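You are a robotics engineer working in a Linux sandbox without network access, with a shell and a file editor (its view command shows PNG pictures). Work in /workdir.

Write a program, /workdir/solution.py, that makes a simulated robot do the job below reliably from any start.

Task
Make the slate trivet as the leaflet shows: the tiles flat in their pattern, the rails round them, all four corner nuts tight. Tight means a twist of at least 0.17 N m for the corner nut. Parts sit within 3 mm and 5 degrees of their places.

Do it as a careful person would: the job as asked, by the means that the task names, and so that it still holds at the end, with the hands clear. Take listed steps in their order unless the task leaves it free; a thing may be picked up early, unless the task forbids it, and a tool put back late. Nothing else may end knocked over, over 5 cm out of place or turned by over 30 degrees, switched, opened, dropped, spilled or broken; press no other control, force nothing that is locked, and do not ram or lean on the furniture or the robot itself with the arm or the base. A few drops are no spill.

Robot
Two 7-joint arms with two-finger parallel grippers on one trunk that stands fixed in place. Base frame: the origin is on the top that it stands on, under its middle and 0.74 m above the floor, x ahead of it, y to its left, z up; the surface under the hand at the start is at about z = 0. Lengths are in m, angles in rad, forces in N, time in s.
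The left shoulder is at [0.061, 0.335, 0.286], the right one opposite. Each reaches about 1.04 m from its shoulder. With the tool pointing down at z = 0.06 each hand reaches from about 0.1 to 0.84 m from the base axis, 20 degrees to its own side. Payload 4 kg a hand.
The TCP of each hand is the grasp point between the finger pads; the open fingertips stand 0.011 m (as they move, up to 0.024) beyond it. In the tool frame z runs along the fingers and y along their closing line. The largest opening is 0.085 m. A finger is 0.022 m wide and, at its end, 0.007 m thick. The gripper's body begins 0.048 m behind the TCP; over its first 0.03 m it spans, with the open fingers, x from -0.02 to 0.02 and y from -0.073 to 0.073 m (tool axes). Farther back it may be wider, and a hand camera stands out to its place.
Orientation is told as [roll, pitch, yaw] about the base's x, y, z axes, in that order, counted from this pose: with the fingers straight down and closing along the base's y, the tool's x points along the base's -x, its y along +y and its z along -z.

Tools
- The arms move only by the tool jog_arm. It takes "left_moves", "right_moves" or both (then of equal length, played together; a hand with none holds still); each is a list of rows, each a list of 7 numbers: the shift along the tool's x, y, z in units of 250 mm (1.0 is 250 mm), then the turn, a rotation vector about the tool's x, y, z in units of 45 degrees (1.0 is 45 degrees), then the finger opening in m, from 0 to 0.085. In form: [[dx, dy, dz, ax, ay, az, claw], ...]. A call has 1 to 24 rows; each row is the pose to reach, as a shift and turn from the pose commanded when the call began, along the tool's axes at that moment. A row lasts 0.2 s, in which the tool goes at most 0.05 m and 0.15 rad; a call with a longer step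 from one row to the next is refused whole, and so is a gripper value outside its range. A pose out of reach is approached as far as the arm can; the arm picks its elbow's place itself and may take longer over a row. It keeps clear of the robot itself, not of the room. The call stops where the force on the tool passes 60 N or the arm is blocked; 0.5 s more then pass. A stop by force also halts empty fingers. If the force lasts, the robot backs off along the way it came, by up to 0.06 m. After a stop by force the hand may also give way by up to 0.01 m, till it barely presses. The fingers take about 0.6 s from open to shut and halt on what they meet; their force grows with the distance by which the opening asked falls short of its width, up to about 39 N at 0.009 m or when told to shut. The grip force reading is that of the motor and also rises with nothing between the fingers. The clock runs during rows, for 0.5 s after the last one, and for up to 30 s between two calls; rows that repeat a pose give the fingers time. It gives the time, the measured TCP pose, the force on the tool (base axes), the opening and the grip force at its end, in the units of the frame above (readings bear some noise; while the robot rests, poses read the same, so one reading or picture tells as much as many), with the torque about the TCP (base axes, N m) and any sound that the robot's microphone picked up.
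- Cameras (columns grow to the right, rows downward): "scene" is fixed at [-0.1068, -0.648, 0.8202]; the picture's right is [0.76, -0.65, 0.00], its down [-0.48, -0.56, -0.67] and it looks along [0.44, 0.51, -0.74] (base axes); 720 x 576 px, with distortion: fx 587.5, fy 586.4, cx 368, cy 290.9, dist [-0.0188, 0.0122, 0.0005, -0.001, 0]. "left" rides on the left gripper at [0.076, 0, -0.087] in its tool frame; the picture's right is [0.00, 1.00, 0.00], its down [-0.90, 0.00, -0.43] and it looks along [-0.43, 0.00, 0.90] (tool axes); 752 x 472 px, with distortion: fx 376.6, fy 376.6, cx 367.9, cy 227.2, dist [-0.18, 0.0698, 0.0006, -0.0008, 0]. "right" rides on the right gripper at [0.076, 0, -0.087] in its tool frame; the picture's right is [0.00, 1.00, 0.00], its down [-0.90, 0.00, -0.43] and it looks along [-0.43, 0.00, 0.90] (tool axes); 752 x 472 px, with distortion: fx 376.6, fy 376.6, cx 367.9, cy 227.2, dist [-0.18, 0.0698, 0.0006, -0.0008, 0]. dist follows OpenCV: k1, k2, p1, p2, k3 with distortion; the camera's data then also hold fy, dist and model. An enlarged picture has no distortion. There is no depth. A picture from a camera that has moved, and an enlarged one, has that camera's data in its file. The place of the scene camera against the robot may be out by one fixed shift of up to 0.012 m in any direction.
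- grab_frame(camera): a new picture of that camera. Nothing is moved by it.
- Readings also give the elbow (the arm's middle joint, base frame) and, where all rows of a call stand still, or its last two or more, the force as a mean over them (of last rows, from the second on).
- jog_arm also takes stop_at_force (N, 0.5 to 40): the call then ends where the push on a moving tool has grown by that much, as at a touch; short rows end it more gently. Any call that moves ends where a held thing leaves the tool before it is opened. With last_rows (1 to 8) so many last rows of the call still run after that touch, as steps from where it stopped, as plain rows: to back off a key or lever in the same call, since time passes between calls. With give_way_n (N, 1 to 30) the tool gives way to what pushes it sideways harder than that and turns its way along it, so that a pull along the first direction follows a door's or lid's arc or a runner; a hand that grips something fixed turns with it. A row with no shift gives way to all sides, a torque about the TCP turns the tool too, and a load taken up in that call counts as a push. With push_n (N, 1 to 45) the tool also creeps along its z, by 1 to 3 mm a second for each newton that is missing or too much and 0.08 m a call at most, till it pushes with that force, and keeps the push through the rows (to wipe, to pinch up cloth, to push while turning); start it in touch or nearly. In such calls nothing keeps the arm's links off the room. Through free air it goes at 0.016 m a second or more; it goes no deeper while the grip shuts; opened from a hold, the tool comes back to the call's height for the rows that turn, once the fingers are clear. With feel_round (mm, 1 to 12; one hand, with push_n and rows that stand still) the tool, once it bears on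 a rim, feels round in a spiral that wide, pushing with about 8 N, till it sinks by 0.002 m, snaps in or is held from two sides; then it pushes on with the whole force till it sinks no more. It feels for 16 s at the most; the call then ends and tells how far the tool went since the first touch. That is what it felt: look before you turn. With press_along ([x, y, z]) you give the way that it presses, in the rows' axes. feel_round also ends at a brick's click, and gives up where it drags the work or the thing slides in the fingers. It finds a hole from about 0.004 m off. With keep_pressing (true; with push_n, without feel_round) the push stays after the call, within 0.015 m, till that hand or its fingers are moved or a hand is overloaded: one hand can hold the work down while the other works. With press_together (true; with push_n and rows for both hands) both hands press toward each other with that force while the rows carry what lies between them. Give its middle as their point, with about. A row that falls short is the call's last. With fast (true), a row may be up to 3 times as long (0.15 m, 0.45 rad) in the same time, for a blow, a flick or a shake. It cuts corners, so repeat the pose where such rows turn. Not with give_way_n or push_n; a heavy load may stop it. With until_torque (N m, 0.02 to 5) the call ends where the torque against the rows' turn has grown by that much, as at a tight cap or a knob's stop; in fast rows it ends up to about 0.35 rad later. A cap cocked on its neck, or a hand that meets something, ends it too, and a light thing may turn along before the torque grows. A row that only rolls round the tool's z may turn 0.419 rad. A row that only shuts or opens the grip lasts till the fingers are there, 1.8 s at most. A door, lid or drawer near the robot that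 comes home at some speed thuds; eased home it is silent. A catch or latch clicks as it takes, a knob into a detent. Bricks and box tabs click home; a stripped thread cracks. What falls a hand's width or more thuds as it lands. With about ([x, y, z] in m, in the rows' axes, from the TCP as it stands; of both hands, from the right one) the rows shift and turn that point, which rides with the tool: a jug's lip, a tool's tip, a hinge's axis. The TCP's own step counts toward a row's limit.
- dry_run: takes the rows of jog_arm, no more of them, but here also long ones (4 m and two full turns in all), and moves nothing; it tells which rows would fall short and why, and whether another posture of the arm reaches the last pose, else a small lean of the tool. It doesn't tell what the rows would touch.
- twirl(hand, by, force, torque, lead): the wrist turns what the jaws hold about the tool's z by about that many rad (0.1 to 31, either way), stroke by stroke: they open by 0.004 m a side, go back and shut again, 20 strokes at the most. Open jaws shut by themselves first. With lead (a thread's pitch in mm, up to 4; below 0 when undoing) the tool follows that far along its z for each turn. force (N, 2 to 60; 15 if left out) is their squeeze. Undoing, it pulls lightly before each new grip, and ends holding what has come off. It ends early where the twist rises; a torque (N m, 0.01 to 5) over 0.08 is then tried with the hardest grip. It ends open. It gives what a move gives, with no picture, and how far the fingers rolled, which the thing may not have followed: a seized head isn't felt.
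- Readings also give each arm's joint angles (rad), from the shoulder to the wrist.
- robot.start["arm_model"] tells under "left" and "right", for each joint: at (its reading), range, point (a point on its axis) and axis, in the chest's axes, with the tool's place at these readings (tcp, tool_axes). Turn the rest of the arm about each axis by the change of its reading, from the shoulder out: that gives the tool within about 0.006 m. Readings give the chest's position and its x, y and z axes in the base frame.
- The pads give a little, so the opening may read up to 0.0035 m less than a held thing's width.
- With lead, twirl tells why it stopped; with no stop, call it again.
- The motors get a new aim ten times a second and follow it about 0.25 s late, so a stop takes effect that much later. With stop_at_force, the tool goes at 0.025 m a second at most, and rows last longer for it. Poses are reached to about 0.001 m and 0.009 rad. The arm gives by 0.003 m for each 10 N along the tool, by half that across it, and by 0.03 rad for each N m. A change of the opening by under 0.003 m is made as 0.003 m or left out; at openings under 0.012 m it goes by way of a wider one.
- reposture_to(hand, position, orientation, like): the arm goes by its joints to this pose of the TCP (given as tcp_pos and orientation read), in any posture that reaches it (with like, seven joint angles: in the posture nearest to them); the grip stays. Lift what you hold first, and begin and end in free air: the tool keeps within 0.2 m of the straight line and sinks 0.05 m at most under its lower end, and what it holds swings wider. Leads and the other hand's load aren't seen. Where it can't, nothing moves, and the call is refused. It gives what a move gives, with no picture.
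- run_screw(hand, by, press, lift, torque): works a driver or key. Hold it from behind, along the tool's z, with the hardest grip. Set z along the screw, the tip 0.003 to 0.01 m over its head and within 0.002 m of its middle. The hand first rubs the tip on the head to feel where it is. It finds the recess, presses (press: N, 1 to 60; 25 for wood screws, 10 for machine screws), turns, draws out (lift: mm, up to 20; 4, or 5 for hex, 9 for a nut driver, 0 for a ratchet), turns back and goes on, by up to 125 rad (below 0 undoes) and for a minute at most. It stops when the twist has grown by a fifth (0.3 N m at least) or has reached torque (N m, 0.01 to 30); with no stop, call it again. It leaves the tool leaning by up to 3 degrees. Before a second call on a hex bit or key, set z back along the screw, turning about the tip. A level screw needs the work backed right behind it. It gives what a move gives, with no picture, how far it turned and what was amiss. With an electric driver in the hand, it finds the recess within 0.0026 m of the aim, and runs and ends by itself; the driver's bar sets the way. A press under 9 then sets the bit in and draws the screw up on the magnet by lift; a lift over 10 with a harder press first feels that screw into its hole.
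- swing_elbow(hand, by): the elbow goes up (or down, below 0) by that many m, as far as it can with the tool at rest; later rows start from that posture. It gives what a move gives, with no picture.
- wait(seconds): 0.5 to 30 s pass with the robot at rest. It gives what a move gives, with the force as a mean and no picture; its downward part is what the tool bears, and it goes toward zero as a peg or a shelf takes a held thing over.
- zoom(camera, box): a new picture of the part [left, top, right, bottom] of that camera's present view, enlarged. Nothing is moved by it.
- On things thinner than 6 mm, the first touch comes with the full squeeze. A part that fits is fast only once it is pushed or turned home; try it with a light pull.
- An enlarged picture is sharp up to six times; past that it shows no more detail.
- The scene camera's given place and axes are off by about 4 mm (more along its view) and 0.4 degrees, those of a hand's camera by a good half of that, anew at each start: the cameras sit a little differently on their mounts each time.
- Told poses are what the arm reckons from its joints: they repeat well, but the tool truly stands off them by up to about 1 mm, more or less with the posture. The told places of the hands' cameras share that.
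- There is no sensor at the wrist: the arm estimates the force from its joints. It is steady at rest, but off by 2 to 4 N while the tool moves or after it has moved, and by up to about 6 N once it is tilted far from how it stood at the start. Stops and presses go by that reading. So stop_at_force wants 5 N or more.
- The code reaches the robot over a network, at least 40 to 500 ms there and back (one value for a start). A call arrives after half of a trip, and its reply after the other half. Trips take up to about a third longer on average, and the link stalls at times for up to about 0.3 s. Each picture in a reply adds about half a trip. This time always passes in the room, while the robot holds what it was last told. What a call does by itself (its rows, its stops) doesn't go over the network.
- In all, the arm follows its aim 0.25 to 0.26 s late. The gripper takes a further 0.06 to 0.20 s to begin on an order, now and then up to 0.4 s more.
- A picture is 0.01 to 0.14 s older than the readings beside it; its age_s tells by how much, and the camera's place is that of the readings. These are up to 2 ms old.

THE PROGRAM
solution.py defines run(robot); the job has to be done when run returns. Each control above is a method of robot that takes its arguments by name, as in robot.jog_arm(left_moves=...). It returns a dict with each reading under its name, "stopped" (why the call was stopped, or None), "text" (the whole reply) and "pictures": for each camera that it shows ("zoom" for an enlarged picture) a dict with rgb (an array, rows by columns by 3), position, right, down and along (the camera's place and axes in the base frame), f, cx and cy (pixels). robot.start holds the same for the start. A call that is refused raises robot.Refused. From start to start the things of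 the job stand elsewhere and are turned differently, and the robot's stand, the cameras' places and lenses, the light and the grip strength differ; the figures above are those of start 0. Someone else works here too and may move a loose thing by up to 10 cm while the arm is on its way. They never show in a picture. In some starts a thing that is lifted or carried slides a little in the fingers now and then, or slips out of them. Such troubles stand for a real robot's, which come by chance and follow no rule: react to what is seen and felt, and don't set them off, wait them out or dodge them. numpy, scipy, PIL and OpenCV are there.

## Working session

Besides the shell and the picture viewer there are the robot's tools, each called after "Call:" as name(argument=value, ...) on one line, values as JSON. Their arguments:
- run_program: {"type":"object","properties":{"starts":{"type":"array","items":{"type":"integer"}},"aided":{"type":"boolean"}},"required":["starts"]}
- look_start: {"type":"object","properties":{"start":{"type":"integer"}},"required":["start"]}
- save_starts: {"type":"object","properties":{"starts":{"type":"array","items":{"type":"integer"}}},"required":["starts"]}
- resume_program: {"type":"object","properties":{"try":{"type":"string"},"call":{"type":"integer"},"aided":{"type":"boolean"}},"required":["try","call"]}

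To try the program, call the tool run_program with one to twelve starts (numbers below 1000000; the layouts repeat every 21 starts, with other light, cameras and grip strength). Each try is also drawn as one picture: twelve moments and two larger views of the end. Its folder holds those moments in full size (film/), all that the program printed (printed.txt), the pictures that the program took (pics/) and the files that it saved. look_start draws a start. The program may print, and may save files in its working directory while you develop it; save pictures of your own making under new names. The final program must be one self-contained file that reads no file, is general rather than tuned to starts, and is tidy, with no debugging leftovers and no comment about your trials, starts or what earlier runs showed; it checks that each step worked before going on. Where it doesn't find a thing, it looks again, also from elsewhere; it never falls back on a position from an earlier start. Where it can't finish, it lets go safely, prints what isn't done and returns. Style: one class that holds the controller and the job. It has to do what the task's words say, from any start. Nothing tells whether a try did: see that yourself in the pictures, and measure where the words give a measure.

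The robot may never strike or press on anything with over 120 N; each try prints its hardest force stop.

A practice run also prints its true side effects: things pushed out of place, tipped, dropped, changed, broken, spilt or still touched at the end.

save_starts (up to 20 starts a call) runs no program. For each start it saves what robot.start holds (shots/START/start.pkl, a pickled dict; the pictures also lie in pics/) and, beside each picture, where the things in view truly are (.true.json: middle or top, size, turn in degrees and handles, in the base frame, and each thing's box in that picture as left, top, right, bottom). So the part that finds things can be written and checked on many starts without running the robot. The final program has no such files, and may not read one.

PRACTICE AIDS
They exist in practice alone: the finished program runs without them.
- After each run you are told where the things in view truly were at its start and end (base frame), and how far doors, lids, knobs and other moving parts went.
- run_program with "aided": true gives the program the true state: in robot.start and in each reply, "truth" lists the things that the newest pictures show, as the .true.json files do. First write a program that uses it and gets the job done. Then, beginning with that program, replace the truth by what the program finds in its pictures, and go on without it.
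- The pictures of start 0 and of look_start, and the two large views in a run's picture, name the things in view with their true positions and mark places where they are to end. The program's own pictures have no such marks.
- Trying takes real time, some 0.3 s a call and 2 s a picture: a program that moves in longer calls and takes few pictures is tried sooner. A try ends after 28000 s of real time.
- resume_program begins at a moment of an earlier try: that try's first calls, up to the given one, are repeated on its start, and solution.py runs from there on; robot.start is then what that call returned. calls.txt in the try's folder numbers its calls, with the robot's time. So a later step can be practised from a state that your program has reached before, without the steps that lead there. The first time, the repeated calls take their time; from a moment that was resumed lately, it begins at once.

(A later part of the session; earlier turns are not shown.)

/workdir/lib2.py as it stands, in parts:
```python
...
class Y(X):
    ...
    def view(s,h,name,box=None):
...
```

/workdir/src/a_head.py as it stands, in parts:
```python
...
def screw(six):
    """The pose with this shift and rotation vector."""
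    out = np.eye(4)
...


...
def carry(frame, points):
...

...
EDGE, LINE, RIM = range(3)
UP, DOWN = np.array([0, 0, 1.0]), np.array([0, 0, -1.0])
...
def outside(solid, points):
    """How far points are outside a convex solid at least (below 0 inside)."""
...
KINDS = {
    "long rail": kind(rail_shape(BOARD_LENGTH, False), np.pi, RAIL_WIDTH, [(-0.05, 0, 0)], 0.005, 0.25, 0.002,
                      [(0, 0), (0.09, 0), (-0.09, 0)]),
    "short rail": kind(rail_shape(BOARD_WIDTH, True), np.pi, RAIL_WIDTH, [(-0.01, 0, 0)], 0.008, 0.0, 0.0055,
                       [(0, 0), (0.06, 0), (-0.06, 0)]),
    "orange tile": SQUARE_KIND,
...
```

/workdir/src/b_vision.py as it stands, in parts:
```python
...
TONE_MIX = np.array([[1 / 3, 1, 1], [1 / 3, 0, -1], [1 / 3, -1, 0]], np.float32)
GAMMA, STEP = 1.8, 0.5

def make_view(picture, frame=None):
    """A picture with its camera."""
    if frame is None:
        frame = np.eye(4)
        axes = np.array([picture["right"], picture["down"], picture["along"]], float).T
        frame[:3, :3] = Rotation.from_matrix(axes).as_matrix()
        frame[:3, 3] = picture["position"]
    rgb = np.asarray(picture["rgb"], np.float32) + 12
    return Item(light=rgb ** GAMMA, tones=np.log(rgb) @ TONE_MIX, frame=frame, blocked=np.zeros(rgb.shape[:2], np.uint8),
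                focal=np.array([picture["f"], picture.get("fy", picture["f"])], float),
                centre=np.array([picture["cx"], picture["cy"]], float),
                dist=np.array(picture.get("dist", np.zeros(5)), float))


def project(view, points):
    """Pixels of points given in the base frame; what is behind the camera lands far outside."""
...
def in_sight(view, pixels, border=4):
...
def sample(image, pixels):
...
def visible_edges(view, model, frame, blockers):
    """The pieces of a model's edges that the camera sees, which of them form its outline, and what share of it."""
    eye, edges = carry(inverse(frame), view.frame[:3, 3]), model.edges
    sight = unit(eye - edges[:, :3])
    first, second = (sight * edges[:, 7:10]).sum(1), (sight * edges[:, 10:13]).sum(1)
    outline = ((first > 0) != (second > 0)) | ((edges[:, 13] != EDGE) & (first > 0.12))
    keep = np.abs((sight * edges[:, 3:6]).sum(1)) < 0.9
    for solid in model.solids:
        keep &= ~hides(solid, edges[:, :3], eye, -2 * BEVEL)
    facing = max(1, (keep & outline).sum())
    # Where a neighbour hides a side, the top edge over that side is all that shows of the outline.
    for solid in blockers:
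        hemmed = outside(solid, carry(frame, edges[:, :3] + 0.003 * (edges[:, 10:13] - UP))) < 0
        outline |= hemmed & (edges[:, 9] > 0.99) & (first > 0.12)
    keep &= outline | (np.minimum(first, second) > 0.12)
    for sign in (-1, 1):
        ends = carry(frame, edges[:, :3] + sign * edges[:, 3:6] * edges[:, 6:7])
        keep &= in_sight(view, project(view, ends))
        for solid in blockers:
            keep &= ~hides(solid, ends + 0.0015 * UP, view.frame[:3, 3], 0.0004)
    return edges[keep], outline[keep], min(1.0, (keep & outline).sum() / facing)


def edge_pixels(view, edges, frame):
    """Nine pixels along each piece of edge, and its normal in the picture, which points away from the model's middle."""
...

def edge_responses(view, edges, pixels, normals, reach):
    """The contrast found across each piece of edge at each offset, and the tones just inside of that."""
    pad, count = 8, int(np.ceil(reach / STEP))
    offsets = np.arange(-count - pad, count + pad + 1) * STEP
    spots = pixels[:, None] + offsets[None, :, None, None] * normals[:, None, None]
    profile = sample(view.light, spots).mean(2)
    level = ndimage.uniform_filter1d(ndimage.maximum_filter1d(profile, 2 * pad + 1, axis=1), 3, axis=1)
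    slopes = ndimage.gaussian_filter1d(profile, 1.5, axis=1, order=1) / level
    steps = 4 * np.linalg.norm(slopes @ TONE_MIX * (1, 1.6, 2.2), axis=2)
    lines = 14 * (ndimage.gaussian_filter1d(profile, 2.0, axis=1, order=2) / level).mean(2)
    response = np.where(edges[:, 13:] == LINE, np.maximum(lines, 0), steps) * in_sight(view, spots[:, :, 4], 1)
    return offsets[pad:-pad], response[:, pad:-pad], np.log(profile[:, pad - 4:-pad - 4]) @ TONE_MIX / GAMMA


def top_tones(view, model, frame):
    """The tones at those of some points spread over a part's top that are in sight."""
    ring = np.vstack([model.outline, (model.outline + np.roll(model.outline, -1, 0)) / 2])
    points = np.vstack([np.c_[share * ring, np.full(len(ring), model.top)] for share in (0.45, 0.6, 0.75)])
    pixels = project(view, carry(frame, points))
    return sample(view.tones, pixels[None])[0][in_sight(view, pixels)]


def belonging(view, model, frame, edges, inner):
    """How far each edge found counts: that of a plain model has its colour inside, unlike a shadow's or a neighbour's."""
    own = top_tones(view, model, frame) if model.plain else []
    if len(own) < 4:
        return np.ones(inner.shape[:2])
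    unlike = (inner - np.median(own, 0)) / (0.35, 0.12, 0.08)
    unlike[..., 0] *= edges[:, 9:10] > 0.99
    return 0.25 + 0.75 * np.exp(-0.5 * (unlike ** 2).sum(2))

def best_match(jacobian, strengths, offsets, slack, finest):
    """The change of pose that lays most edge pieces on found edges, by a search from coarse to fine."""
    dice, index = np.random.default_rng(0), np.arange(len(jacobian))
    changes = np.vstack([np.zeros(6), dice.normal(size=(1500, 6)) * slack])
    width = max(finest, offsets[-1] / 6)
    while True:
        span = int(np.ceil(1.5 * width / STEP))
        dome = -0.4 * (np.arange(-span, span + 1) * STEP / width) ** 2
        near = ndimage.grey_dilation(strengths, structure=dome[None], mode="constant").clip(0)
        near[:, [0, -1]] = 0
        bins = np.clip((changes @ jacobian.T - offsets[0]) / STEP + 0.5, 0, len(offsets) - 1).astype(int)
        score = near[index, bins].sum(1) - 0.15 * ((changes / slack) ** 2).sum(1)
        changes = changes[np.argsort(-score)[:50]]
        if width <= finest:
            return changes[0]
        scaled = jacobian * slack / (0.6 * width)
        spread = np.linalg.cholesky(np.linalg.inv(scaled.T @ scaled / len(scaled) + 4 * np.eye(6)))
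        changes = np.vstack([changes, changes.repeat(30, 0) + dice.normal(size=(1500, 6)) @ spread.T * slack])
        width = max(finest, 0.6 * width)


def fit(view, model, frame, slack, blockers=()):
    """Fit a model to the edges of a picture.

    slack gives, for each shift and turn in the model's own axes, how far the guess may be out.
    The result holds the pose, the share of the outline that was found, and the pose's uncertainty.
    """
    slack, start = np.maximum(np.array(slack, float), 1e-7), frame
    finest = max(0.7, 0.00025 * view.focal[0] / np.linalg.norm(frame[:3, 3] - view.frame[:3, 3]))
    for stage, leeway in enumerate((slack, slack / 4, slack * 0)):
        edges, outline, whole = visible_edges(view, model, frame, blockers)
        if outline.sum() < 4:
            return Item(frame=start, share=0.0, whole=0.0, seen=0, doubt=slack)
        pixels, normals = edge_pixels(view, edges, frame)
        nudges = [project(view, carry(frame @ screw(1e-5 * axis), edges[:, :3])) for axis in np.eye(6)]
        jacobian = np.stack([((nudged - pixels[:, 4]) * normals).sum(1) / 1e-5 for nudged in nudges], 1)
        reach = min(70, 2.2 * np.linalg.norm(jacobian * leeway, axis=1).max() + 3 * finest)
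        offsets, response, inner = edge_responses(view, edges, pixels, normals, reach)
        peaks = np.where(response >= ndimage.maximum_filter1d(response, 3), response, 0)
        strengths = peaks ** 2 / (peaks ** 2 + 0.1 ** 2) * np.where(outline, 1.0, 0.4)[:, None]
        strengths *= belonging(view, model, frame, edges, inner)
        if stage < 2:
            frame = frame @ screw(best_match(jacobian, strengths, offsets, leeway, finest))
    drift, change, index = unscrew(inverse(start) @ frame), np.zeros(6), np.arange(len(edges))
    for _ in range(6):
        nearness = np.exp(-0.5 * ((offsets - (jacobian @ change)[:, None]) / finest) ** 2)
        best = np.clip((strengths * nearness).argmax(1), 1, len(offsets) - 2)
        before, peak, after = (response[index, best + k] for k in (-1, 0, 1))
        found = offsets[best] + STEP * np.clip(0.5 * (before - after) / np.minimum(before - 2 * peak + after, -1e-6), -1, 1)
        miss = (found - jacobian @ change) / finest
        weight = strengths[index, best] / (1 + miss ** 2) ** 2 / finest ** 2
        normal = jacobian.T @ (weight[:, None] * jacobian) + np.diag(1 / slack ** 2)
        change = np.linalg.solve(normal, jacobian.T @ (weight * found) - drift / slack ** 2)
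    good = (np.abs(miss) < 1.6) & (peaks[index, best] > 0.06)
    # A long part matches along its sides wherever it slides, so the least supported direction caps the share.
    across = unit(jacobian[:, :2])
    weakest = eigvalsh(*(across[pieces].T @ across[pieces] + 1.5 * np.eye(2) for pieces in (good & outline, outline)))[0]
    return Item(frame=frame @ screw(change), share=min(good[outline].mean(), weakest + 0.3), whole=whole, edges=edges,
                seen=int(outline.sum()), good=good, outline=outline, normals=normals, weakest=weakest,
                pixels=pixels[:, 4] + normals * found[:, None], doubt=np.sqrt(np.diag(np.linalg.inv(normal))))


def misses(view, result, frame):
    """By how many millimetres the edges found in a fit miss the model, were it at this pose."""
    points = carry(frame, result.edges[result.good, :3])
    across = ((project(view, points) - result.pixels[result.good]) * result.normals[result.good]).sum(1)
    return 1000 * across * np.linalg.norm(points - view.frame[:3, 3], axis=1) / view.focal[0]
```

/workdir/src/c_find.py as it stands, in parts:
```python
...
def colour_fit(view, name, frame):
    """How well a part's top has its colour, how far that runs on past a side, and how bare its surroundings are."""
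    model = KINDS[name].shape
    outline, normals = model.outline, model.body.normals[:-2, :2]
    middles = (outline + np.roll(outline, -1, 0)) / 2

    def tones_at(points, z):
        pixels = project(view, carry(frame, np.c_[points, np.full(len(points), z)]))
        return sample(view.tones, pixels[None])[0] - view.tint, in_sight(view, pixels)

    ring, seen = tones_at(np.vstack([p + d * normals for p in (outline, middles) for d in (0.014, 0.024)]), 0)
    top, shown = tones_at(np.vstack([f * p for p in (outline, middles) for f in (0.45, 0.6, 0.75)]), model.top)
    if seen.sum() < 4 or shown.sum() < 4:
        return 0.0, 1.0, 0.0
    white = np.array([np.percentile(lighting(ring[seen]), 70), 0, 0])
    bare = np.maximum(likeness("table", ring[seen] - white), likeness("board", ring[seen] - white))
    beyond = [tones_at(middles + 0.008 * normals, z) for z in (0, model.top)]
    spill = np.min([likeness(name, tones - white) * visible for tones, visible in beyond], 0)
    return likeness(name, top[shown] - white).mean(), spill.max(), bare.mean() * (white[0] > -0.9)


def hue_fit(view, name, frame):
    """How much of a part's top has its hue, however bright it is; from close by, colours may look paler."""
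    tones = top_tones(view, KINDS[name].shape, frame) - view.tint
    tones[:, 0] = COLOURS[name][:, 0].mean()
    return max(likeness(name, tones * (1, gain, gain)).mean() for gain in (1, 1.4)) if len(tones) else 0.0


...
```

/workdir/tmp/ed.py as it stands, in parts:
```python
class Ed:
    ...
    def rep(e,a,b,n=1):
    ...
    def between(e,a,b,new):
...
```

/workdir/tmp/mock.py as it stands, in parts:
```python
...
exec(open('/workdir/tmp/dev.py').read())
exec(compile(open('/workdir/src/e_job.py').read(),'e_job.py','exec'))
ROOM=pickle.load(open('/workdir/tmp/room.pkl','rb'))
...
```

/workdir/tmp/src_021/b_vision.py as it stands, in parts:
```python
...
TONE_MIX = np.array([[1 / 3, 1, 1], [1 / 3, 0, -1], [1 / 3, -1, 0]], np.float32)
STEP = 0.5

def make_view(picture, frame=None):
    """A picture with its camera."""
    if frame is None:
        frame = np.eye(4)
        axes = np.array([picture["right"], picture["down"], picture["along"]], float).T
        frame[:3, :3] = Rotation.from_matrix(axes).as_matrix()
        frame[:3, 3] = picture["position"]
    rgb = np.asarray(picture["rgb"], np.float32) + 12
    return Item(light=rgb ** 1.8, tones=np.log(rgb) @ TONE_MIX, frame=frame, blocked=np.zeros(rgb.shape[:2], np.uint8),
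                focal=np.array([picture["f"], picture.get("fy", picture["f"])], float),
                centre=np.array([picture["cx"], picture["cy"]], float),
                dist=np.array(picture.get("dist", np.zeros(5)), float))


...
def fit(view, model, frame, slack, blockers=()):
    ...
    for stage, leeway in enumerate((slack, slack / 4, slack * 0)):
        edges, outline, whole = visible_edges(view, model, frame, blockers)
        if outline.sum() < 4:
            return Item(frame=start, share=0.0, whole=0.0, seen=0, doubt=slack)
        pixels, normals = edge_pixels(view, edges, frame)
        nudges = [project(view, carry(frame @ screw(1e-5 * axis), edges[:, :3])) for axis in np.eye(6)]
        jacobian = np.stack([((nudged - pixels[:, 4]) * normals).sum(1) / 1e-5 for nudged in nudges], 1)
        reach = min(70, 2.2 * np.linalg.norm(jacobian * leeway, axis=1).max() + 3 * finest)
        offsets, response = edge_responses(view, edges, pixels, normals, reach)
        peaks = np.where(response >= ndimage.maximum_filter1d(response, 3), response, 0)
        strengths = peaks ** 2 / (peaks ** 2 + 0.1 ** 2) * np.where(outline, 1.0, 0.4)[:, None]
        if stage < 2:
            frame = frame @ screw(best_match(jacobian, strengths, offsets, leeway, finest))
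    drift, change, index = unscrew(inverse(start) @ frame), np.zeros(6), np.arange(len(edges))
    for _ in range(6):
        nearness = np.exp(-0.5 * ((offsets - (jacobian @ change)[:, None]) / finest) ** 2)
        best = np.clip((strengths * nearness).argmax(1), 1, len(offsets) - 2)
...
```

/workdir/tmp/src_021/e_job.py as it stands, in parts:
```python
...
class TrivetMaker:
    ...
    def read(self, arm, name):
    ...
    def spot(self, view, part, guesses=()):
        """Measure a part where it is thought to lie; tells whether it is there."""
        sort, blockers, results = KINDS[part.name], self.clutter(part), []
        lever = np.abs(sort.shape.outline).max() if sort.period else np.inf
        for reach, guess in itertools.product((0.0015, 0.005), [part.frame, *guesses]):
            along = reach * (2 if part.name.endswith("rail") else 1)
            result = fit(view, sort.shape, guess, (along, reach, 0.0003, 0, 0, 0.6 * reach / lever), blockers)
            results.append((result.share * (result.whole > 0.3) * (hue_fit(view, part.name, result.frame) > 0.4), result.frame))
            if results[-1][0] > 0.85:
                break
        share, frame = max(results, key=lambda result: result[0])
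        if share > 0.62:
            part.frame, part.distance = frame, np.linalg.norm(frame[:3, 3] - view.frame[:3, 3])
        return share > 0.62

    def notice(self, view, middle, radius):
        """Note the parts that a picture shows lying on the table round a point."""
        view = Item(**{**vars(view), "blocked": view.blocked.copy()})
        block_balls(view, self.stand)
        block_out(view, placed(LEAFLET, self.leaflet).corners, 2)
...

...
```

View /workdir/tmp/a.png

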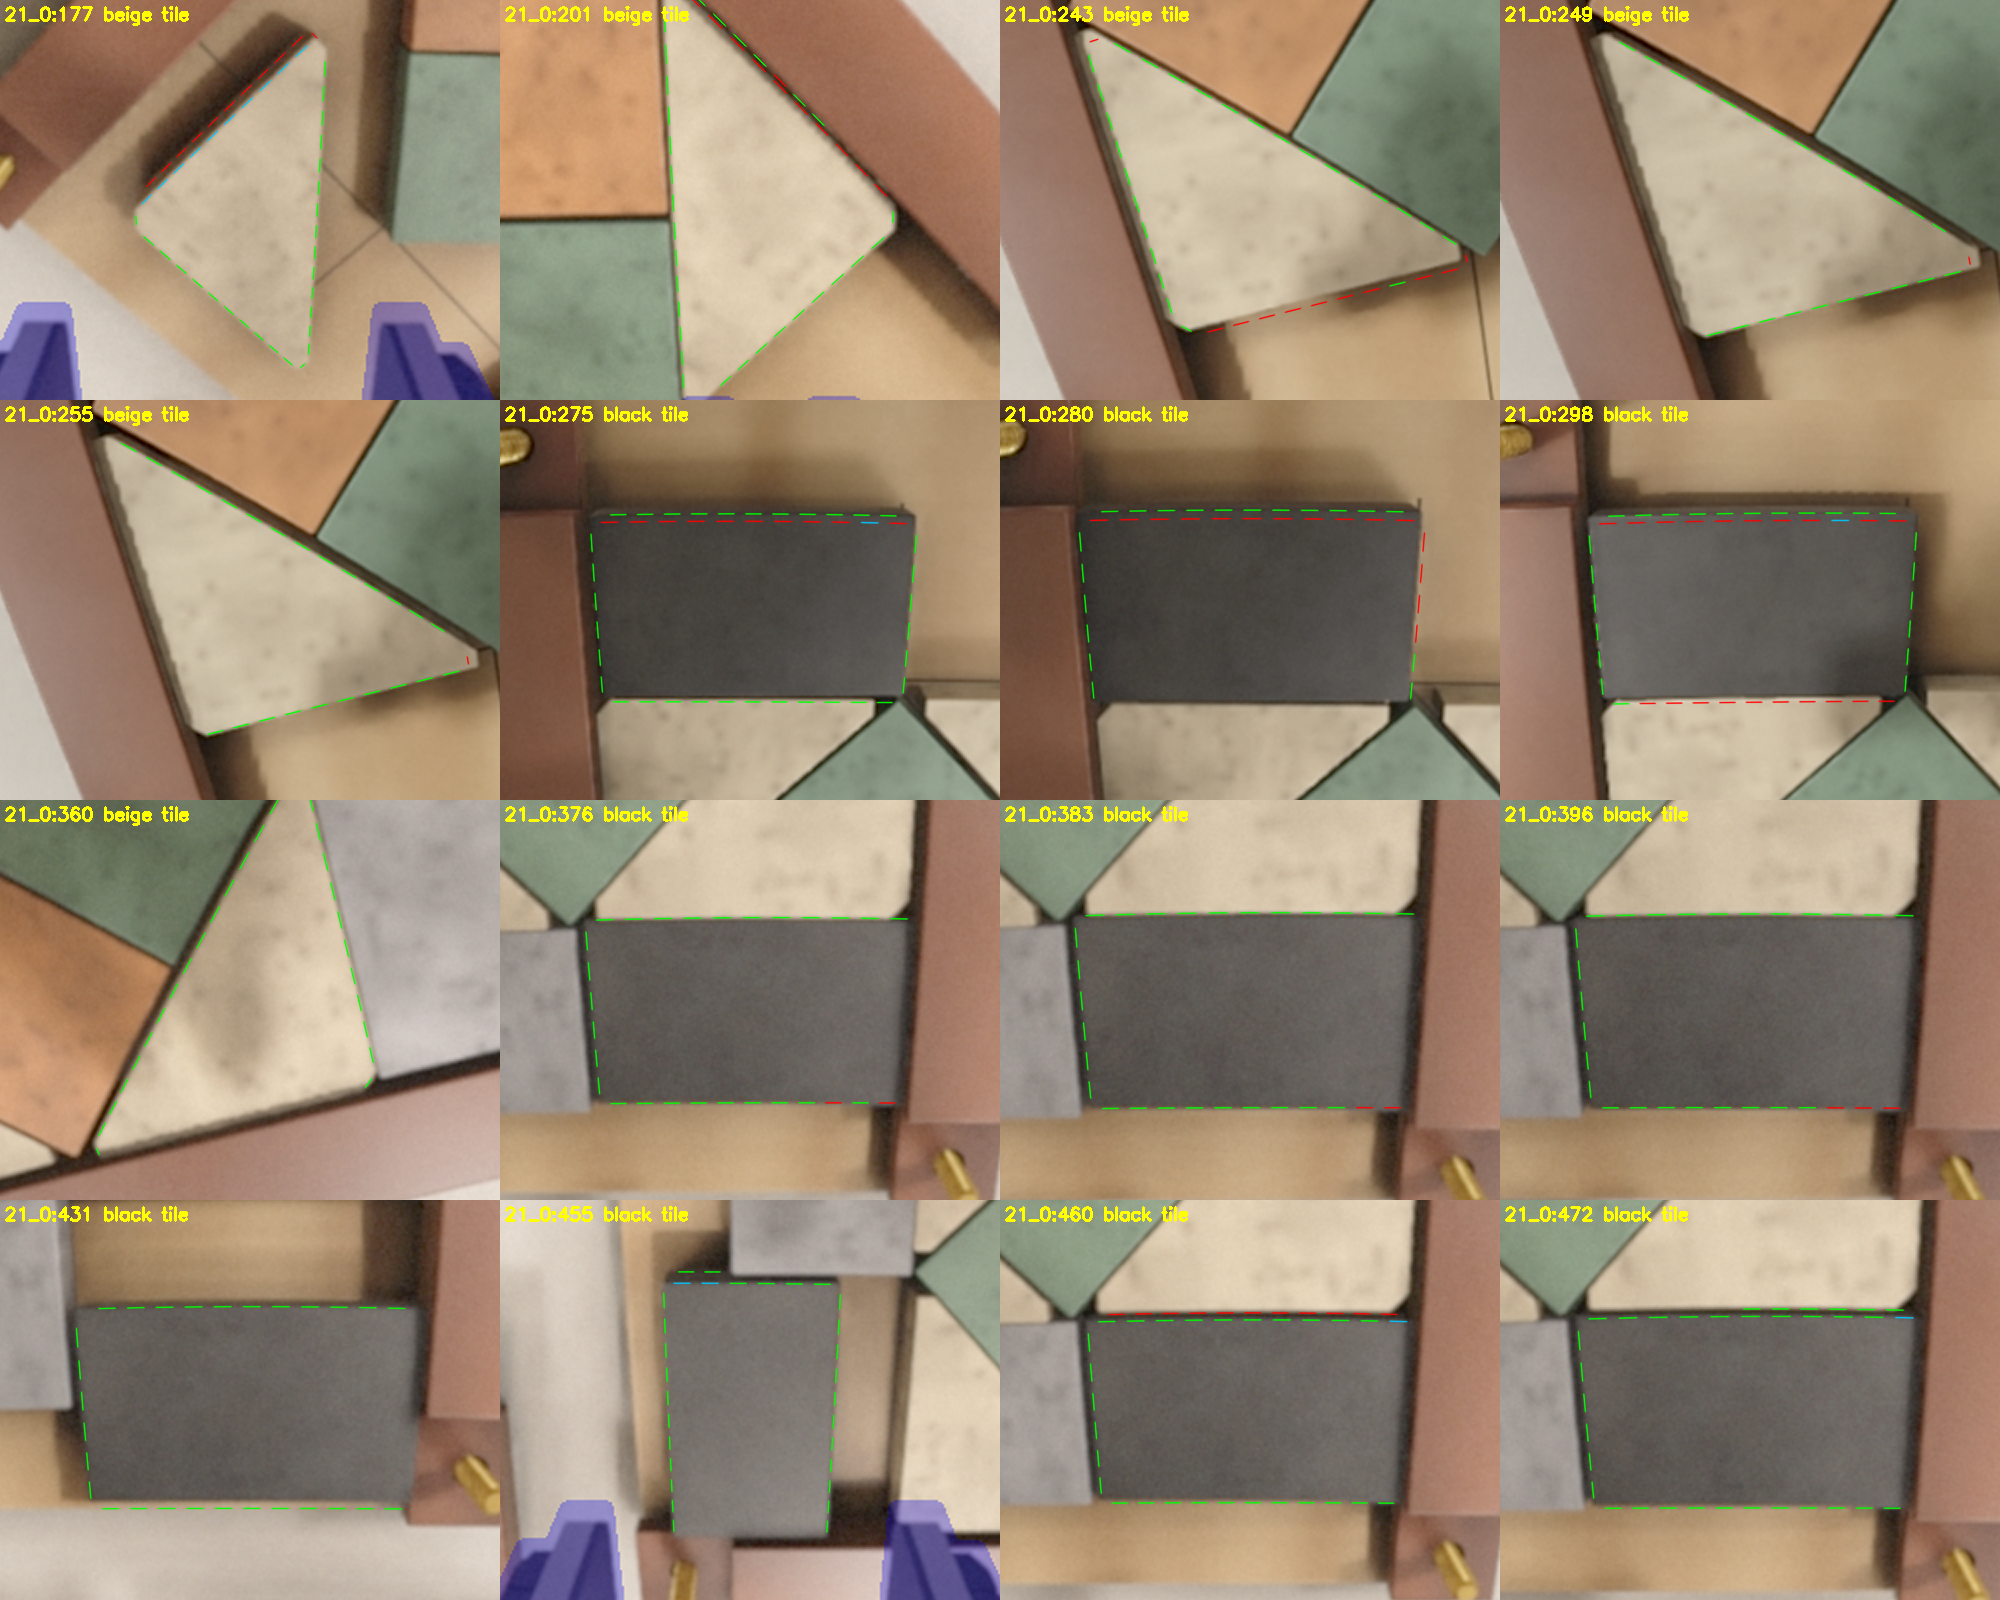

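```bash
cd /workdir && python - <<'P'
exec(open('tmp/ed.py').read())
with Ed('src/b_vision.py') as e:
    e.between('''    # Where a neighbour hides a side''','''    keep &= outline | (np.minimum''','''    # Beside a neighbour a top edge is all that shows of the outline; a taller neighbour's shadow may lie over it.
    for solid in blockers:
        beside, above = (outside(solid, carry(frame, edges[:, :3] + 0.004 * edges[:, 10:13] + rise * UP)) < 0
                         for rise in (-0.002, 0.002))
        outline |= beside & (edges[:, 9] > 0.99) & (first > 0.12)
        keep &= ~(beside & above)
''')
    e.between('def edge_responses','def best_match','''def edge_responses(view, edges, pixels, normals, reach):
    """The contrast found across each piece of edge at each offset."""
    pad, count = 8, int(np.ceil(reach / STEP))
    offsets = np.arange(-count - pad, count + pad + 1) * STEP
    spots = pixels[:, None] + offsets[None, :, None, None] * normals[:, None, None]
    profile = sample(view.light, spots).mean(2)
    level = ndimage.uniform_filter1d(ndimage.maximum_filter1d(profile, 2 * pad + 1, axis=1), 3, axis=1)
    slopes = ndimage.gaussian_filter1d(profile, 1.5, axis=1, order=1) / level
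    steps = 4 * np.linalg.norm(slopes @ TONE_MIX * (1, 1.6, 2.2), axis=2)
    lines = 14 * (ndimage.gaussian_filter1d(profile, 2.0, axis=1, order=2) / level).mean(2)
    response = np.where(edges[:, 13:] == LINE, np.maximum(lines, 0), steps) * in_sight(view, spots[:, :, 4], 1)
    return offsets[pad:-pad], response[:, pad:-pad]


def belonging(view, model, frame, edges, normals, offsets):
    """How far an edge at each offset counts for a plain model: the colour of its top has to run right up to it.

    That tells its own edges from those of shadows and of neighbours.
    """
    inward = edges * np.r_[0.65, 0.65, 0, np.ones(11)] + np.eye(14)[2] * model.top
    own = sample(view.tones, edge_pixels(view, inward, frame)[0]).mean(1, keepdims=True)
    behind = np.r_[offsets[0] + STEP * np.arange(-16, 0), offsets] - 2
    spots = edge_pixels(view, edges, frame)[0][:, None] + behind[None, :, None, None] * normals[:, None, None]
    unlike = (((sample(view.tones, spots).mean(2) - own) / (0.2, 0.12, 0.08)) ** 2).sum(2)
    alike = np.exp(-0.5 * ndimage.maximum_filter1d(unlike, 17, axis=1)[:, 8:-8])
    return (0.25 + 0.75 * alike) * np.where(edges[:, 9:10] > 0.99, 1.0, 0.6)


''')
    e.rep("GAMMA, STEP = 1.8, 0.5","STEP = 0.5")
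    e.rep("light=rgb ** GAMMA","light=rgb ** 1.8")
    e.rep("offsets, response, inner = edge_responses","offsets, response = edge_responses")
    e.rep("strengths = peaks ** 2 / (peaks ** 2 + 0.1 ** 2) * np.where(outline, 1.0, 0.4)[:, None]\n        strengths *= belonging(view, model, frame, edges, inner)",
          "worth = belonging(view, model, frame, edges, normals, offsets) if model.plain else np.where(outline, 1.0, 0.4)[:, None]\n        strengths = worth * peaks ** 2 / (peaks ** 2 + 0.1 ** 2)")
    e.rep("return Item(frame=start, share=0.0, whole=0.0, seen=0, doubt=slack)","return Item(frame=start, share=0.0, support=0.0, whole=0.0, seen=0)")
    e.between("    return Item(frame=frame @ screw(change), share=min","def misses",'''    return Item(frame=frame @ screw(change), share=min(good[outline].mean(), weakest + 0.3), whole=whole, edges=edges,
                support=weight.sum() * finest ** 2 / outline.sum(), seen=int(outline.sum()), good=good, outline=outline,
                normals=normals, pixels=pixels[:, 4] + normals * found[:, None])


''')
    e.rep("The result holds the pose, the share of the outline that was found, and the pose's uncertainty.","The result holds the pose, the share of the outline that was found, and how strongly the edges support it.")
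with Ed('src/c_find.py') as e:
    e.rep('''    tones = top_tones(view, KINDS[name].shape, frame) - view.tint
''','''    model = KINDS[name].shape
    ring = np.vstack([model.outline, (model.outline + np.roll(model.outline, -1, 0)) / 2])
    points = np.vstack([np.c_[share * ring, np.full(len(ring), model.top)] for share in (0.45, 0.6, 0.75)])
    pixels = project(view, carry(frame, points))
    tones = sample(view.tones, pixels[None])[0][in_sight(view, pixels)] - view.tint
''')
with Ed('src/e_job.py') as e:
    e.between('''        for reach, guess in itertools.product((0.0015, 0.005)''','''    def notice(''','''        for reach, guess in itertools.product((0.0015, 0.005), [part.frame, *guesses]):
            along = reach * (2 if part.name.endswith("rail") else 1)
            result = fit(view, sort.shape, guess, (along, reach, 0.0003, 0, 0, 0.6 * reach / lever), blockers)
            hue = hue_fit(view, part.name, result.frame)
            if result.whole > 0.3 and result.share > np.interp(hue, (0.1, 0.4, 0.9), (0.95, 0.65, 0.5)):
                results.append((result.support * (0.95 if reach > 0.002 else 1), result.frame))
        if results:
            part.frame = max(results, key=lambda result: result[0])[1]
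            part.distance = np.linalg.norm(part.frame[:3, 3] - view.frame[:3, 3])
        return bool(results)

''')
P
time python tmp/e_spot.py
```

```text
21_0:177 beige tile old True new True sh 0.72 wh 1.00 hue 1.00 change [-0.1  0.   0. ] [90.0 -30.1 0.2 | 0.00 -0.00 90.05]
21_0:243 beige tile old True new True sh 1.00 wh 0.73 hue 1.00 change [-1.8 -0.   0.1] [-46.1 46.8 0.1 | -0.07 0.04 -89.90]
21_0:249 beige tile old True new True sh 0.64 wh 1.00 hue 1.00 change [-2.5  0.   0. ] [-46.8 47.7 0.0 | 0.00 0.00 -89.91]
21_0:255 beige tile old True new True sh 0.69 wh 1.00 hue 1.00 change [-2.5 -0.1 -0.1] [-46.7 47.8 -0.1 | -0.02 -0.07 -90.00]
21_0:275 black tile old True new True sh 0.71 wh 0.82 hue 1.00 change [0.1 0.1 0. ] [-90.3 -33.4 -0.0 | 0.00 0.00 -179.79]
21_0:298 black tile old True new True sh 0.71 wh 0.82 hue 1.00 change [0.1 0.2 0.1] [89.4 34.0 0.0 | 0.00 -0.00 0.36]
21_0:360 beige tile old True new True sh 1.00 wh 0.68 hue 1.00 change [-2.  2. -0.] [-46.7 47.7 -0.0 | 0.00 -0.00 -89.88]
21_0:376 black tile old True new True sh 0.93 wh 0.82 hue 1.00 change [-0.4  2.5  0.2] [89.0 36.3 0.1 | -0.00 0.00 0.12]
21_0:383 black tile old True new True sh 0.89 wh 0.79 hue 1.00 change [-0.5  2.5  0.1] [89.0 36.3 -0.0 | -0.05 -0.01 0.23]
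21_0:389 black tile old True new True sh 0.63 wh 0.79 hue 1.00 change [-0.1  2.4  0.1] [89.4 36.3 -0.0 | -0.01 0.03 -0.32]
21_0:396 black tile old True new True sh 0.61 wh 0.82 hue 1.00 change [ 0.   2.4 -0.1] [89.6 36.2 -0.3 | 0.05 -0.01 -0.18]
21_0:402 black tile old True new True sh 0.96 wh 0.82 hue 1.00 change [ 0.4  2.4 -0.1] [90.1 36.2 -0.3 | -0.03 0.03 0.15]
21_0:409 black tile old True new True sh 0.82 wh 0.82 hue 1.00 change [-0.4  2.5  0.3] [89.2 36.4 0.0 | -0.04 -0.03 0.44]
21_0:416 black tile old True new True sh 0.71 wh 0.82 hue 1.00 change [-0.   2.4  0.2] [89.6 36.3 -0.1 | 0.06 0.02 -0.24]
21_0:423 black tile old True new True sh 0.82 wh 0.82 hue 1.00 change [ 0.1  2.3 -0.1] [89.8 36.2 -0.5 | 0.02 -0.02 -0.16]
21_0:425 black tile old True new True sh 0.75 wh 0.82 hue 1.00 change [ 0.1  2.3 -0.1] [89.8 36.2 -0.4 | -0.00 -0.00 -0.30]
21_0:455 black tile old True new True sh 0.96 wh 0.82 hue 1.00 change [ 0.   0.8 -0. ] [107.0 36.2 0.0 | 0.00 0.00 -0.49]
21_0:460 black tile old True new True sh 0.72 wh 1.00 hue 1.00 change [0.2 2.5 0. ] [90.9 36.3 -0.1 | 0.00 -0.00 -0.07]
21_0:466 black tile old True new True sh 0.82 wh 1.00 hue 1.00 change [ 0.2  2.4 -0.1] [90.9 36.2 -0.3 | -0.00 -0.04 -0.05]
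21_0:472 black tile old True new True sh 1.00 wh 0.91 hue 1.00 change [0.1 2.4 0.3] [90.8 36.3 -0.0 | -0.01 0.06 -0.04]
21_0:523 short rail old True new True sh 0.93 wh 0.88 hue 0.68 change [ 1.9  0.  -0.1] [-125.3 -1.8 -0.0 | 0.00 -0.00 -89.95]
21_11:177 beige tile old True new True sh 0.96 wh 0.68 hue 1.00 change [-2.4  2.4  0. ] [-45.5 48.5 0.1 | 0.00 0.00 -89.99]
21_11:183 beige tile old True new True sh 1.00 wh 0.68 hue 1.00 change [-2.2  2.2  0.1] [-45.6 48.2 0.0 | 0.00 0.00 -89.99]
21_11:254 beige tile old False new False sh 0.00 wh 1.00 hue 0.00 change [0. 0. 0.] 
21_11:278 beige tile old True new True sh 0.96 wh 0.68 hue 1.00 change [ 0.7 -0.7  0.1] [-46.5 -47.3 0.2 | -0.00 -0.00 0.49]
21_11:291 black tile old True new True sh 0.93 wh 0.82 hue 1.00 change [0.  0.7 0. ] [107.2 32.9 -0.1 | -0.00 -0.00 -0.29]
21_11:296 black tile old False new True sh 0.64 wh 0.82 hue 1.00 change [-2.  -2.4  0.1] [88.5 33.6 0.1 | 0.00 0.00 0.27]
21_13:96 orange tile old True new True sh 0.75 wh 1.00 hue 1.00 change [ 0.  -1.1 -0. ] [1.6 31.7 0.0 | 0.00 -0.00 44.59]
21_13:170 green tile old True new True sh 0.75 wh 1.00 hue 1.00 change [-0.8 -0.1 -0.7] [-34.8 0.1 0.2 | -0.00 0.00 -134.57]
21_13:227 beige tile old True new True sh 0.72 wh 1.00 hue 1.00 change [-0.  0.  0.] [87.8 -30.5 0.1 | 0.00 0.00 89.84]
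21_13:234 beige tile old True new True sh 0.72 wh 1.00 hue 1.00 change [ 0.1 -0.  -0. ] [46.0 -47.3 0.1 | -0.00 0.00 89.78]
21_15:138 green tile old True new True sh 1.00 wh 1.00 hue 1.00 change [0.3 0.7 0.2] 
21_15:233 beige tile old True new True sh 0.72 wh 1.00 hue 1.00 change [ 0. -0.  0.] [-88.1 -29.8 0.0 | 0.00 0.00 0.24]
21_15:267 beige tile old True new True sh 0.68 wh 0.95 hue 1.00 change [ 0. -0. -0.] [-46.4 46.6 0.2 | 0.00 -0.00 -89.98]
21_15:289 black tile old True new True sh 0.96 wh 0.82 hue 1.00 change [-1.7 -0.1 -0.2] [88.8 35.7 -0.1 | -0.00 -0.00 -0.40]
21_15:303 black tile old True new True sh 0.72 wh 0.85 hue 1.00 change [-0.  0.  0.] [-109.2 -32.7 0.0 | 0.00 0.00 179.70]
21_15:308 black tile old True new True sh 1.00 wh 0.82 hue 1.00 change [-0.9  0.   0. ] [-89.6 -34.1 0.0 | 0.00 0.00 -179.61]
21_15:334 grey tile old True new True sh 0.71 wh 0.82 hue 1.00 change [ 0. -0.  0.] [89.4 -34.7 0.0 | -0.00 0.00 0.04]
21_15:369 grey tile old True new True sh 0.71 wh 1.00 hue 0.99 change [-0.1 -0.1  0.2] [-90.8 35.3 0.1 | 0.00 -0.00 179.93]
21_15:392 black tile old True new True sh 1.00 wh 0.50 hue 1.00 change [-0.6  2.5 -0. ] [89.3 36.2 -0.0 | 0.00 0.00 -0.15]
21_15:413 short rail old True new True sh 0.94 wh 0.83 hue 1.00 change [ 1.2 -0.  -0. ] [-125.2 -0.9 0.2 | -0.00 -0.00 -90.09]
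21_18:156 green tile old True new True sh 0.84 wh 1.00 hue 1.00 change [ 1.  -0.  -0.1] [-35.5 0.3 0.3 | 0.03 -0.13 -135.28]
21_18:215 beige tile old True new True sh 1.00 wh 0.73 hue 1.00 change [ 1.8 -1.7 -0.3] [46.4 46.9 0.2 | -0.00 0.00 179.77]
21_18:221 beige tile old True new True sh 0.96 wh 0.68 hue 1.00 change [ 2.2 -2.2  0.1] [45.1 48.1 0.5 | -0.00 0.00 179.90]
21_18:240 beige tile old True new True sh 0.96 wh 0.68 hue 1.00 change [-2.4  2.4  0.1] [-45.4 48.4 -0.2 | -0.00 -0.00 -90.12]
21_18:247 beige tile old True new True sh 0.96 wh 0.68 hue 1.00 change [-2.4  2.4  0. ] [-45.2 48.2 -0.2 | -0.00 -0.00 -90.00]
21_18:289 black tile old True new True sh 0.64 wh 0.82 hue 1.00 change [-0.5  0.2  0.2] [90.0 35.0 0.0 | -0.00 -0.00 0.32]
21_18:296 black tile old True new True sh 0.53 wh 0.50 hue 1.00 change [-0.  -0.1 -0.1] [89.8 35.8 -0.3 | -0.02 -0.06 0.04]
21_18:317 grey tile old True new True sh 0.85 wh 1.00 hue 0.99 change [-0.  -0.7  0. ] 
21_18:396 short rail old True new True sh 0.93 wh 0.85 hue 0.61 change [1.6 0.  0.1] [-125.3 -1.2 0.2 | 0.00 -0.00 -89.76]
21_2:52 long rail old True new True sh 0.95 wh 0.88 hue 1.00 change [ 1.  -0.   0.1] [1.9 83.7 -0.3 | -0.00 0.00 -0.14]
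21_2:221 beige tile old True new True sh 0.68 wh 1.00 hue 1.00 change [0.8 0.4 0. ] 
21_2:232 beige tile old True new True sh 1.00 wh 1.00 hue 1.00 change [-0.8  0.4  0.3] [89.3 30.2 0.3 | -0.00 -0.00 -179.75]
21_2:239 beige tile old True new True sh 0.92 wh 0.68 hue 1.00 change [ 1.1 -0.9 -0.3] [45.0 47.6 0.1 | 0.00 0.00 -179.56]
21_2:281 black tile old True new True sh 0.63 wh 0.79 hue 1.00 change [-0.   0.1  0.1] [-89.9 -34.3 0.0 | -0.00 0.00 179.92]
21_2:287 black tile old True new True sh 0.67 wh 0.79 hue 1.00 change [ 0.1 -0.1 -0.3] [-90.1 -35.0 -0.4 | 0.02 -0.07 179.83]
21_2:315 black tile old True new True sh 1.00 wh 0.50 hue 1.00 change [-0.8 -0.3 -1.3] [90.8 35.8 -0.9 | -0.19 0.14 0.37]
21_2:324 grey tile old True new True sh 0.94 wh 1.00 hue 1.00 change [ 0.9  0.1 -0. ] 
21_2:362 grey tile old True new True sh 0.79 wh 0.82 hue 1.00 change [-1.8 -0.1  0.2] [-88.7 35.4 0.0 | 0.00 -0.00 179.95]
21_20:92 orange tile old True new True sh 0.81 wh 1.00 hue 1.00 change [-0.7  0.  -0.1] [-0.0 -34.7 0.2 | -0.03 0.03 -134.84]
21_20:104 orange tile old True new True sh 0.75 wh 1.00 hue 1.00 change [ 0.8  0.1 -0.1] [-8.7 29.4 0.1 | 0.00 0.00 44.46]
21_20:176 beige tile old True new True sh 0.96 wh 0.73 hue 1.00 change [-0.6  0.6 -0. ] [-45.8 47.4 0.1 | -0.00 0.00 -90.22]
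21_20:219 beige tile old False new False sh 0.26 wh 1.00 hue 0.44 change [0. 0. 0.] 
21_20:266 beige tile old True new True sh 0.72 wh 1.00 hue 1.00 change [-0.  0. -0.] [-89.7 -29.9 0.0 | -0.00 -0.00 -0.18]
21_20:388 black tile old True new True sh 0.74 wh 1.00 hue 1.00 change [-0.   1.5 -0.1] [90.9 35.7 0.1 | -0.00 0.00 -0.40]
21_20:393 black tile old True new True sh 0.72 wh 1.00 hue 1.00 change [-0.2 -0.1  0. ] [90.8 36.1 0.2 | 0.00 -0.00 -0.13]
21_20:410 short rail old True new True sh 0.82 wh 0.81 hue 1.00 change [ 0.7 -0.7 -0.1] [124.7 0.7 -0.1 | 0.00 0.00 90.03]
21_20:414 orange tile old True new True sh 0.67 wh 1.00 hue 1.00 change [-0.   0.2 -0.1] [-0.3 -35.2 0.1 | -0.00 0.00 -135.17]
21_20:426 short rail old True new True sh 0.89 wh 0.83 hue 0.70 change [-1.2 -0.   0. ] [-126.5 -0.2 0.1 | 0.00 0.00 -89.84]
21_4:84 orange tile old True new True sh 0.91 wh 1.00 hue 1.00 change [ 0.9 -0.   0. ] [-0.1 35.3 -0.0 | 0.00 -0.00 44.79]
21_4:101 orange tile old True new True sh 0.81 wh 1.00 hue 1.00 change [ 0.8 -0.   0. ] [-0.6 -35.7 0.1 | 0.00 0.00 -135.31]
21_4:205 beige tile old True new True sh 0.92 wh 0.70 hue 1.00 change [-1.1  1.1  0. ] [-45.8 47.4 0.0 | 0.00 -0.00 -90.14]
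21_4:287 black tile old False new True sh 0.65 wh 0.76 hue 1.00 change [-1.6  0.5  0.1] [88.9 36.5 0.1 | 0.00 0.00 -0.22]
21_5:84 orange tile old True new True sh 0.66 wh 1.00 hue 1.00 change [ 0.8  0.  -0.1] [1.0 32.7 0.0 | 0.00 -0.00 44.47]
21_5:91 orange tile old True new True sh 0.74 wh 0.72 hue 1.00 change [ 1.   0.3 -1.3] [1.9 35.3 -1.0 | 0.02 -0.15 44.77]
21_5:122 orange tile old True new True sh 0.75 wh 1.00 hue 1.00 change [-1.2 -0.1 -0. ] [-4.2 -32.1 -0.0 | 0.00 0.00 -135.13]
21_5:128 orange tile old True new True sh 0.91 wh 1.00 hue 1.00 change [-0.8 -0.   0. ] [-0.4 -34.1 0.1 | -0.00 0.00 -135.00]
21_5:187 beige tile old True new True sh 0.96 wh 0.68 hue 1.00 change [-2.7  2.6  0. ] [46.0 -48.2 0.1 | 0.00 0.00 90.11]
21_5:193 beige tile old True new True sh 0.96 wh 0.68 hue 1.00 change [-3.   3.   0.1] [44.5 -48.8 0.1 | 0.00 -0.00 90.05]
21_5:212 beige tile old True new True sh 0.94 wh 0.43 hue 1.00 change [ 1.5 -1.3 -1. ] [-46.4 -47.1 -1.2 | 0.02 -0.29 0.09]
21_5:218 beige tile old True new True sh 0.80 wh 0.68 hue 0.99 change [ 2.3 -2.2 -0.6] [-45.5 -48.1 -0.8 | 0.08 -0.04 0.11]
21_5:231 beige tile old True new True sh 0.72 wh 1.00 hue 1.00 change [ 0. -0.  0.] [89.5 28.7 0.1 | -0.00 0.00 -179.83]
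21_5:290 black tile old True new True sh 0.68 wh 0.82 hue 0.38 change [28.5 -0.5 -1.8] [-117.5 -35.1 -1.9 | 0.19 0.26 179.89]
21_5:296 black tile old True new True sh 0.89 wh 0.82 hue 1.00 change [ 1.7  2.9 -1.6] [-90.6 -36.2 -0.2 | 0.00 -0.00 179.99]
21_5:303 black tile old True new True sh 0.69 wh 0.76 hue 0.98 change [ 1.8  0.  -0.3] [-91.4 -36.9 1.2 | 0.05 0.00 179.98]
21_5:331 black tile old True new True sh 0.63 wh 0.79 hue 1.00 change [ 0.2 -0.2 -0.6] [90.6 34.7 -0.7 | -0.10 0.06 0.08]
21_5:428 short rail old False new True sh 0.57 wh 0.59 hue 0.88 change [-9.4  8.  -0.1] 
21_5:834 beige tile old True new True sh 1.00 wh 0.70 hue 1.00 change [-2.3  2.3 -0. ] [45.3 -46.9 -0.1 | 0.00 0.00 89.91]
21_5:848 black tile old True new True sh 1.00 wh 0.50 hue 1.00 change [-0.1  2.7 -0.2] [-90.7 -36.0 -0.0 | -0.00 -0.00 179.90]
21_5:866 black tile old True new True sh 1.00 wh 0.47 hue 1.00 change [-0.6  1.8 -0. ] [89.5 35.8 -0.0 | 0.00 0.00 -0.05]
21_5:875 black tile old True new True sh 1.00 wh 0.44 hue 1.00 change [-0.5  1.   0.1] [89.7 35.8 0.1 | -0.21 -0.21 -0.13]
21_7:223 beige tile old True new True sh 0.92 wh 0.70 hue 1.00 change [ 1.2 -1.2  0. ] [45.4 47.6 -0.0 | -0.00 -0.00 179.58]
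21_7:253 beige tile old True new True sh 0.61 wh 1.00 hue 1.00 change [ 0.9 -0.  -0.1] 
21_7:318 beige tile old True new True sh 1.00 wh 0.68 hue 1.00 change [ 0.9 -0.8 -0. ] [-46.2 -48.0 0.1 | -0.00 -0.00 -0.03]
21_7:353 black tile old True new True sh 1.00 wh 0.82 hue 1.00 change [-0.   1.5 -0. ] [110.6 35.7 -0.0 | -0.00 -0.00 0.13]
21_8:73 orange tile old True new True sh 0.56 wh 1.00 hue 1.00 change [-0.6  0.  -0. ] [0.6 -32.3 -0.0 | 0.00 -0.00 -134.93]
21_8:80 orange tile old True new True sh 0.72 wh 1.00 hue 1.00 change [0.  1.2 0.1] [0.3 -36.2 0.0 | 0.00 0.00 -134.74]
21_8:101 orange tile old True new True sh 0.88 wh 1.00 hue 1.00 change [-1.   0.  -0.2] [-1.2 34.7 -0.1 | -0.10 -0.05 45.23]
21_8:119 green tile old True new True sh 0.75 wh 1.00 hue 1.00 change [ 0.  -1.   0.1] [-35.1 -0.3 0.3 | -0.01 0.02 -135.02]
21_8:249 beige tile old True new True sh 0.72 wh 1.00 hue 1.00 change [ 0.3 -0.5  0.4] [-47.4 -46.7 0.1 | -0.06 0.11 0.04]
21_8:267 black tile old True new True sh 0.57 wh 0.82 hue 1.00 change [-0.   0.   0.1] [-90.2 -34.0 0.0 | 0.00 0.00 -179.99]
21_8:307 black tile old True new True sh 0.70 wh 0.79 hue 0.98 change [ 0.1  0.  -0.1] [88.9 35.8 0.0 | -0.00 -0.00 0.45]
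21_8:335 grey tile old True new True sh 0.71 wh 0.82 hue 0.64 change [ 0.1  0.1 -0.3] [88.4 -34.7 -0.2 | 0.13 0.03 -0.21]
21_8:347 grey tile old True new True sh 0.68 wh 0.82 hue 0.54 change [ 0.  0. -0.] [88.0 -35.6 0.0 | 0.00 0.00 -0.24]
21_8:355 grey tile old True new True sh 0.72 wh 1.00 hue 0.87 change [0.2 0.4 0.1] 
21_8:370 grey tile old True new True sh 0.61 wh 0.82 hue 0.94 change [ 0.1 -0.1 -0. ] [-89.7 33.8 -0.1 | 0.00 -0.00 -179.74]
21_8:376 grey tile old True new True sh 0.64 wh 0.82 hue 0.98 change [-0.  -0.1  0.1] [-90.4 34.4 -0.2 | -0.00 0.00 -179.85]
21_8:391 black tile old False new True sh 0.71 wh 1.00 hue 1.00 change [ 0.5  0.7 -0. ] [89.2 35.8 -0.0 | 0.00 0.00 -0.23]
21_8:402 black tile old True new True sh 0.74 wh 1.00 hue 0.95 change [ 0.1 -0.  -0. ] [-91.0 -36.3 -0.0 | -0.00 -0.00 179.93]
21_9:118 green tile old True new True sh 0.78 wh 1.00 hue 1.00 change [ 1.  -0.1 -0.2] [-35.5 -0.0 0.6 | 0.05 -0.05 -134.79]
21_9:129 green tile old False new False sh 0.00 wh 1.00 hue 0.00 change [0. 0. 0.] 
21_9:233 beige tile old True new True sh 0.92 wh 0.70 hue 1.00 change [-1.6  1.6  0. ] [-45.7 48.1 0.2 | -0.00 0.00 -90.02]
21_9:255 black tile old True new True sh 0.61 wh 0.82 hue 1.00 change [ 0.8 -0.1 -0.1] [-90.7 -34.0 0.0 | 0.00 0.00 -179.47]
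21_9:261 black tile old True new True sh 0.64 wh 0.82 hue 1.00 change [0.5 0.1 0.1] [-90.8 -35.7 0.3 | -0.02 0.03 -179.84]
21_9:280 black tile old True new True sh 0.68 wh 0.82 hue 1.00 change [-2.6  0.1  0.1] [87.9 34.6 -0.0 | 0.00 -0.00 0.72]
21_9:286 black tile old True new True sh 0.61 wh 0.82 hue 1.00 change [-0.  -0.2 -0.2] [87.8 34.7 -0.4 | 0.04 -0.03 0.51]
21_9:293 black tile old True new True sh 0.71 wh 0.82 hue 1.00 change [-0.1 -0.1 -0.1] [91.4 35.0 -0.3 | 0.04 -0.03 0.06]
21_9:298 black tile old True new True sh 0.68 wh 0.82 hue 1.00 change [-3.  -0.3 -0.1] [87.5 34.9 0.0 | -0.00 0.00 0.25]
21_9:342 black tile old True new True sh 0.68 wh 1.00 hue 1.00 change [-0.  -0.7  0. ] [88.3 35.2 0.0 | -0.00 0.00 0.20]
21_9:347 black tile old True new True sh 0.61 wh 0.82 hue 1.00 change [1.4 0.2 0.2] [88.0 35.5 0.4 | 0.00 0.07 0.19]
21_9:353 black tile old True new True sh 0.71 wh 0.82 hue 1.00 change [-0.   2.2 -0. ] [91.1 35.4 0.3 | 0.04 0.02 -0.37]
0 0 70 [0.57 0.86 0.97 1.  ] [0.59 0.84 1.   1.  ]
0 1 195 [0.   0.81 0.95 1.  ] [0.38 0.44 1.   1.  ]
1 0 52 [0.78 0.85 0.93 0.97] [0.71 0.77 0.85 0.88]
1 1 368 [0.53 0.67 0.82 0.96] [0.32 0.66 0.79 0.82]
real	1m32.027s
user	1m38.877s
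sys	0m0.691s
```

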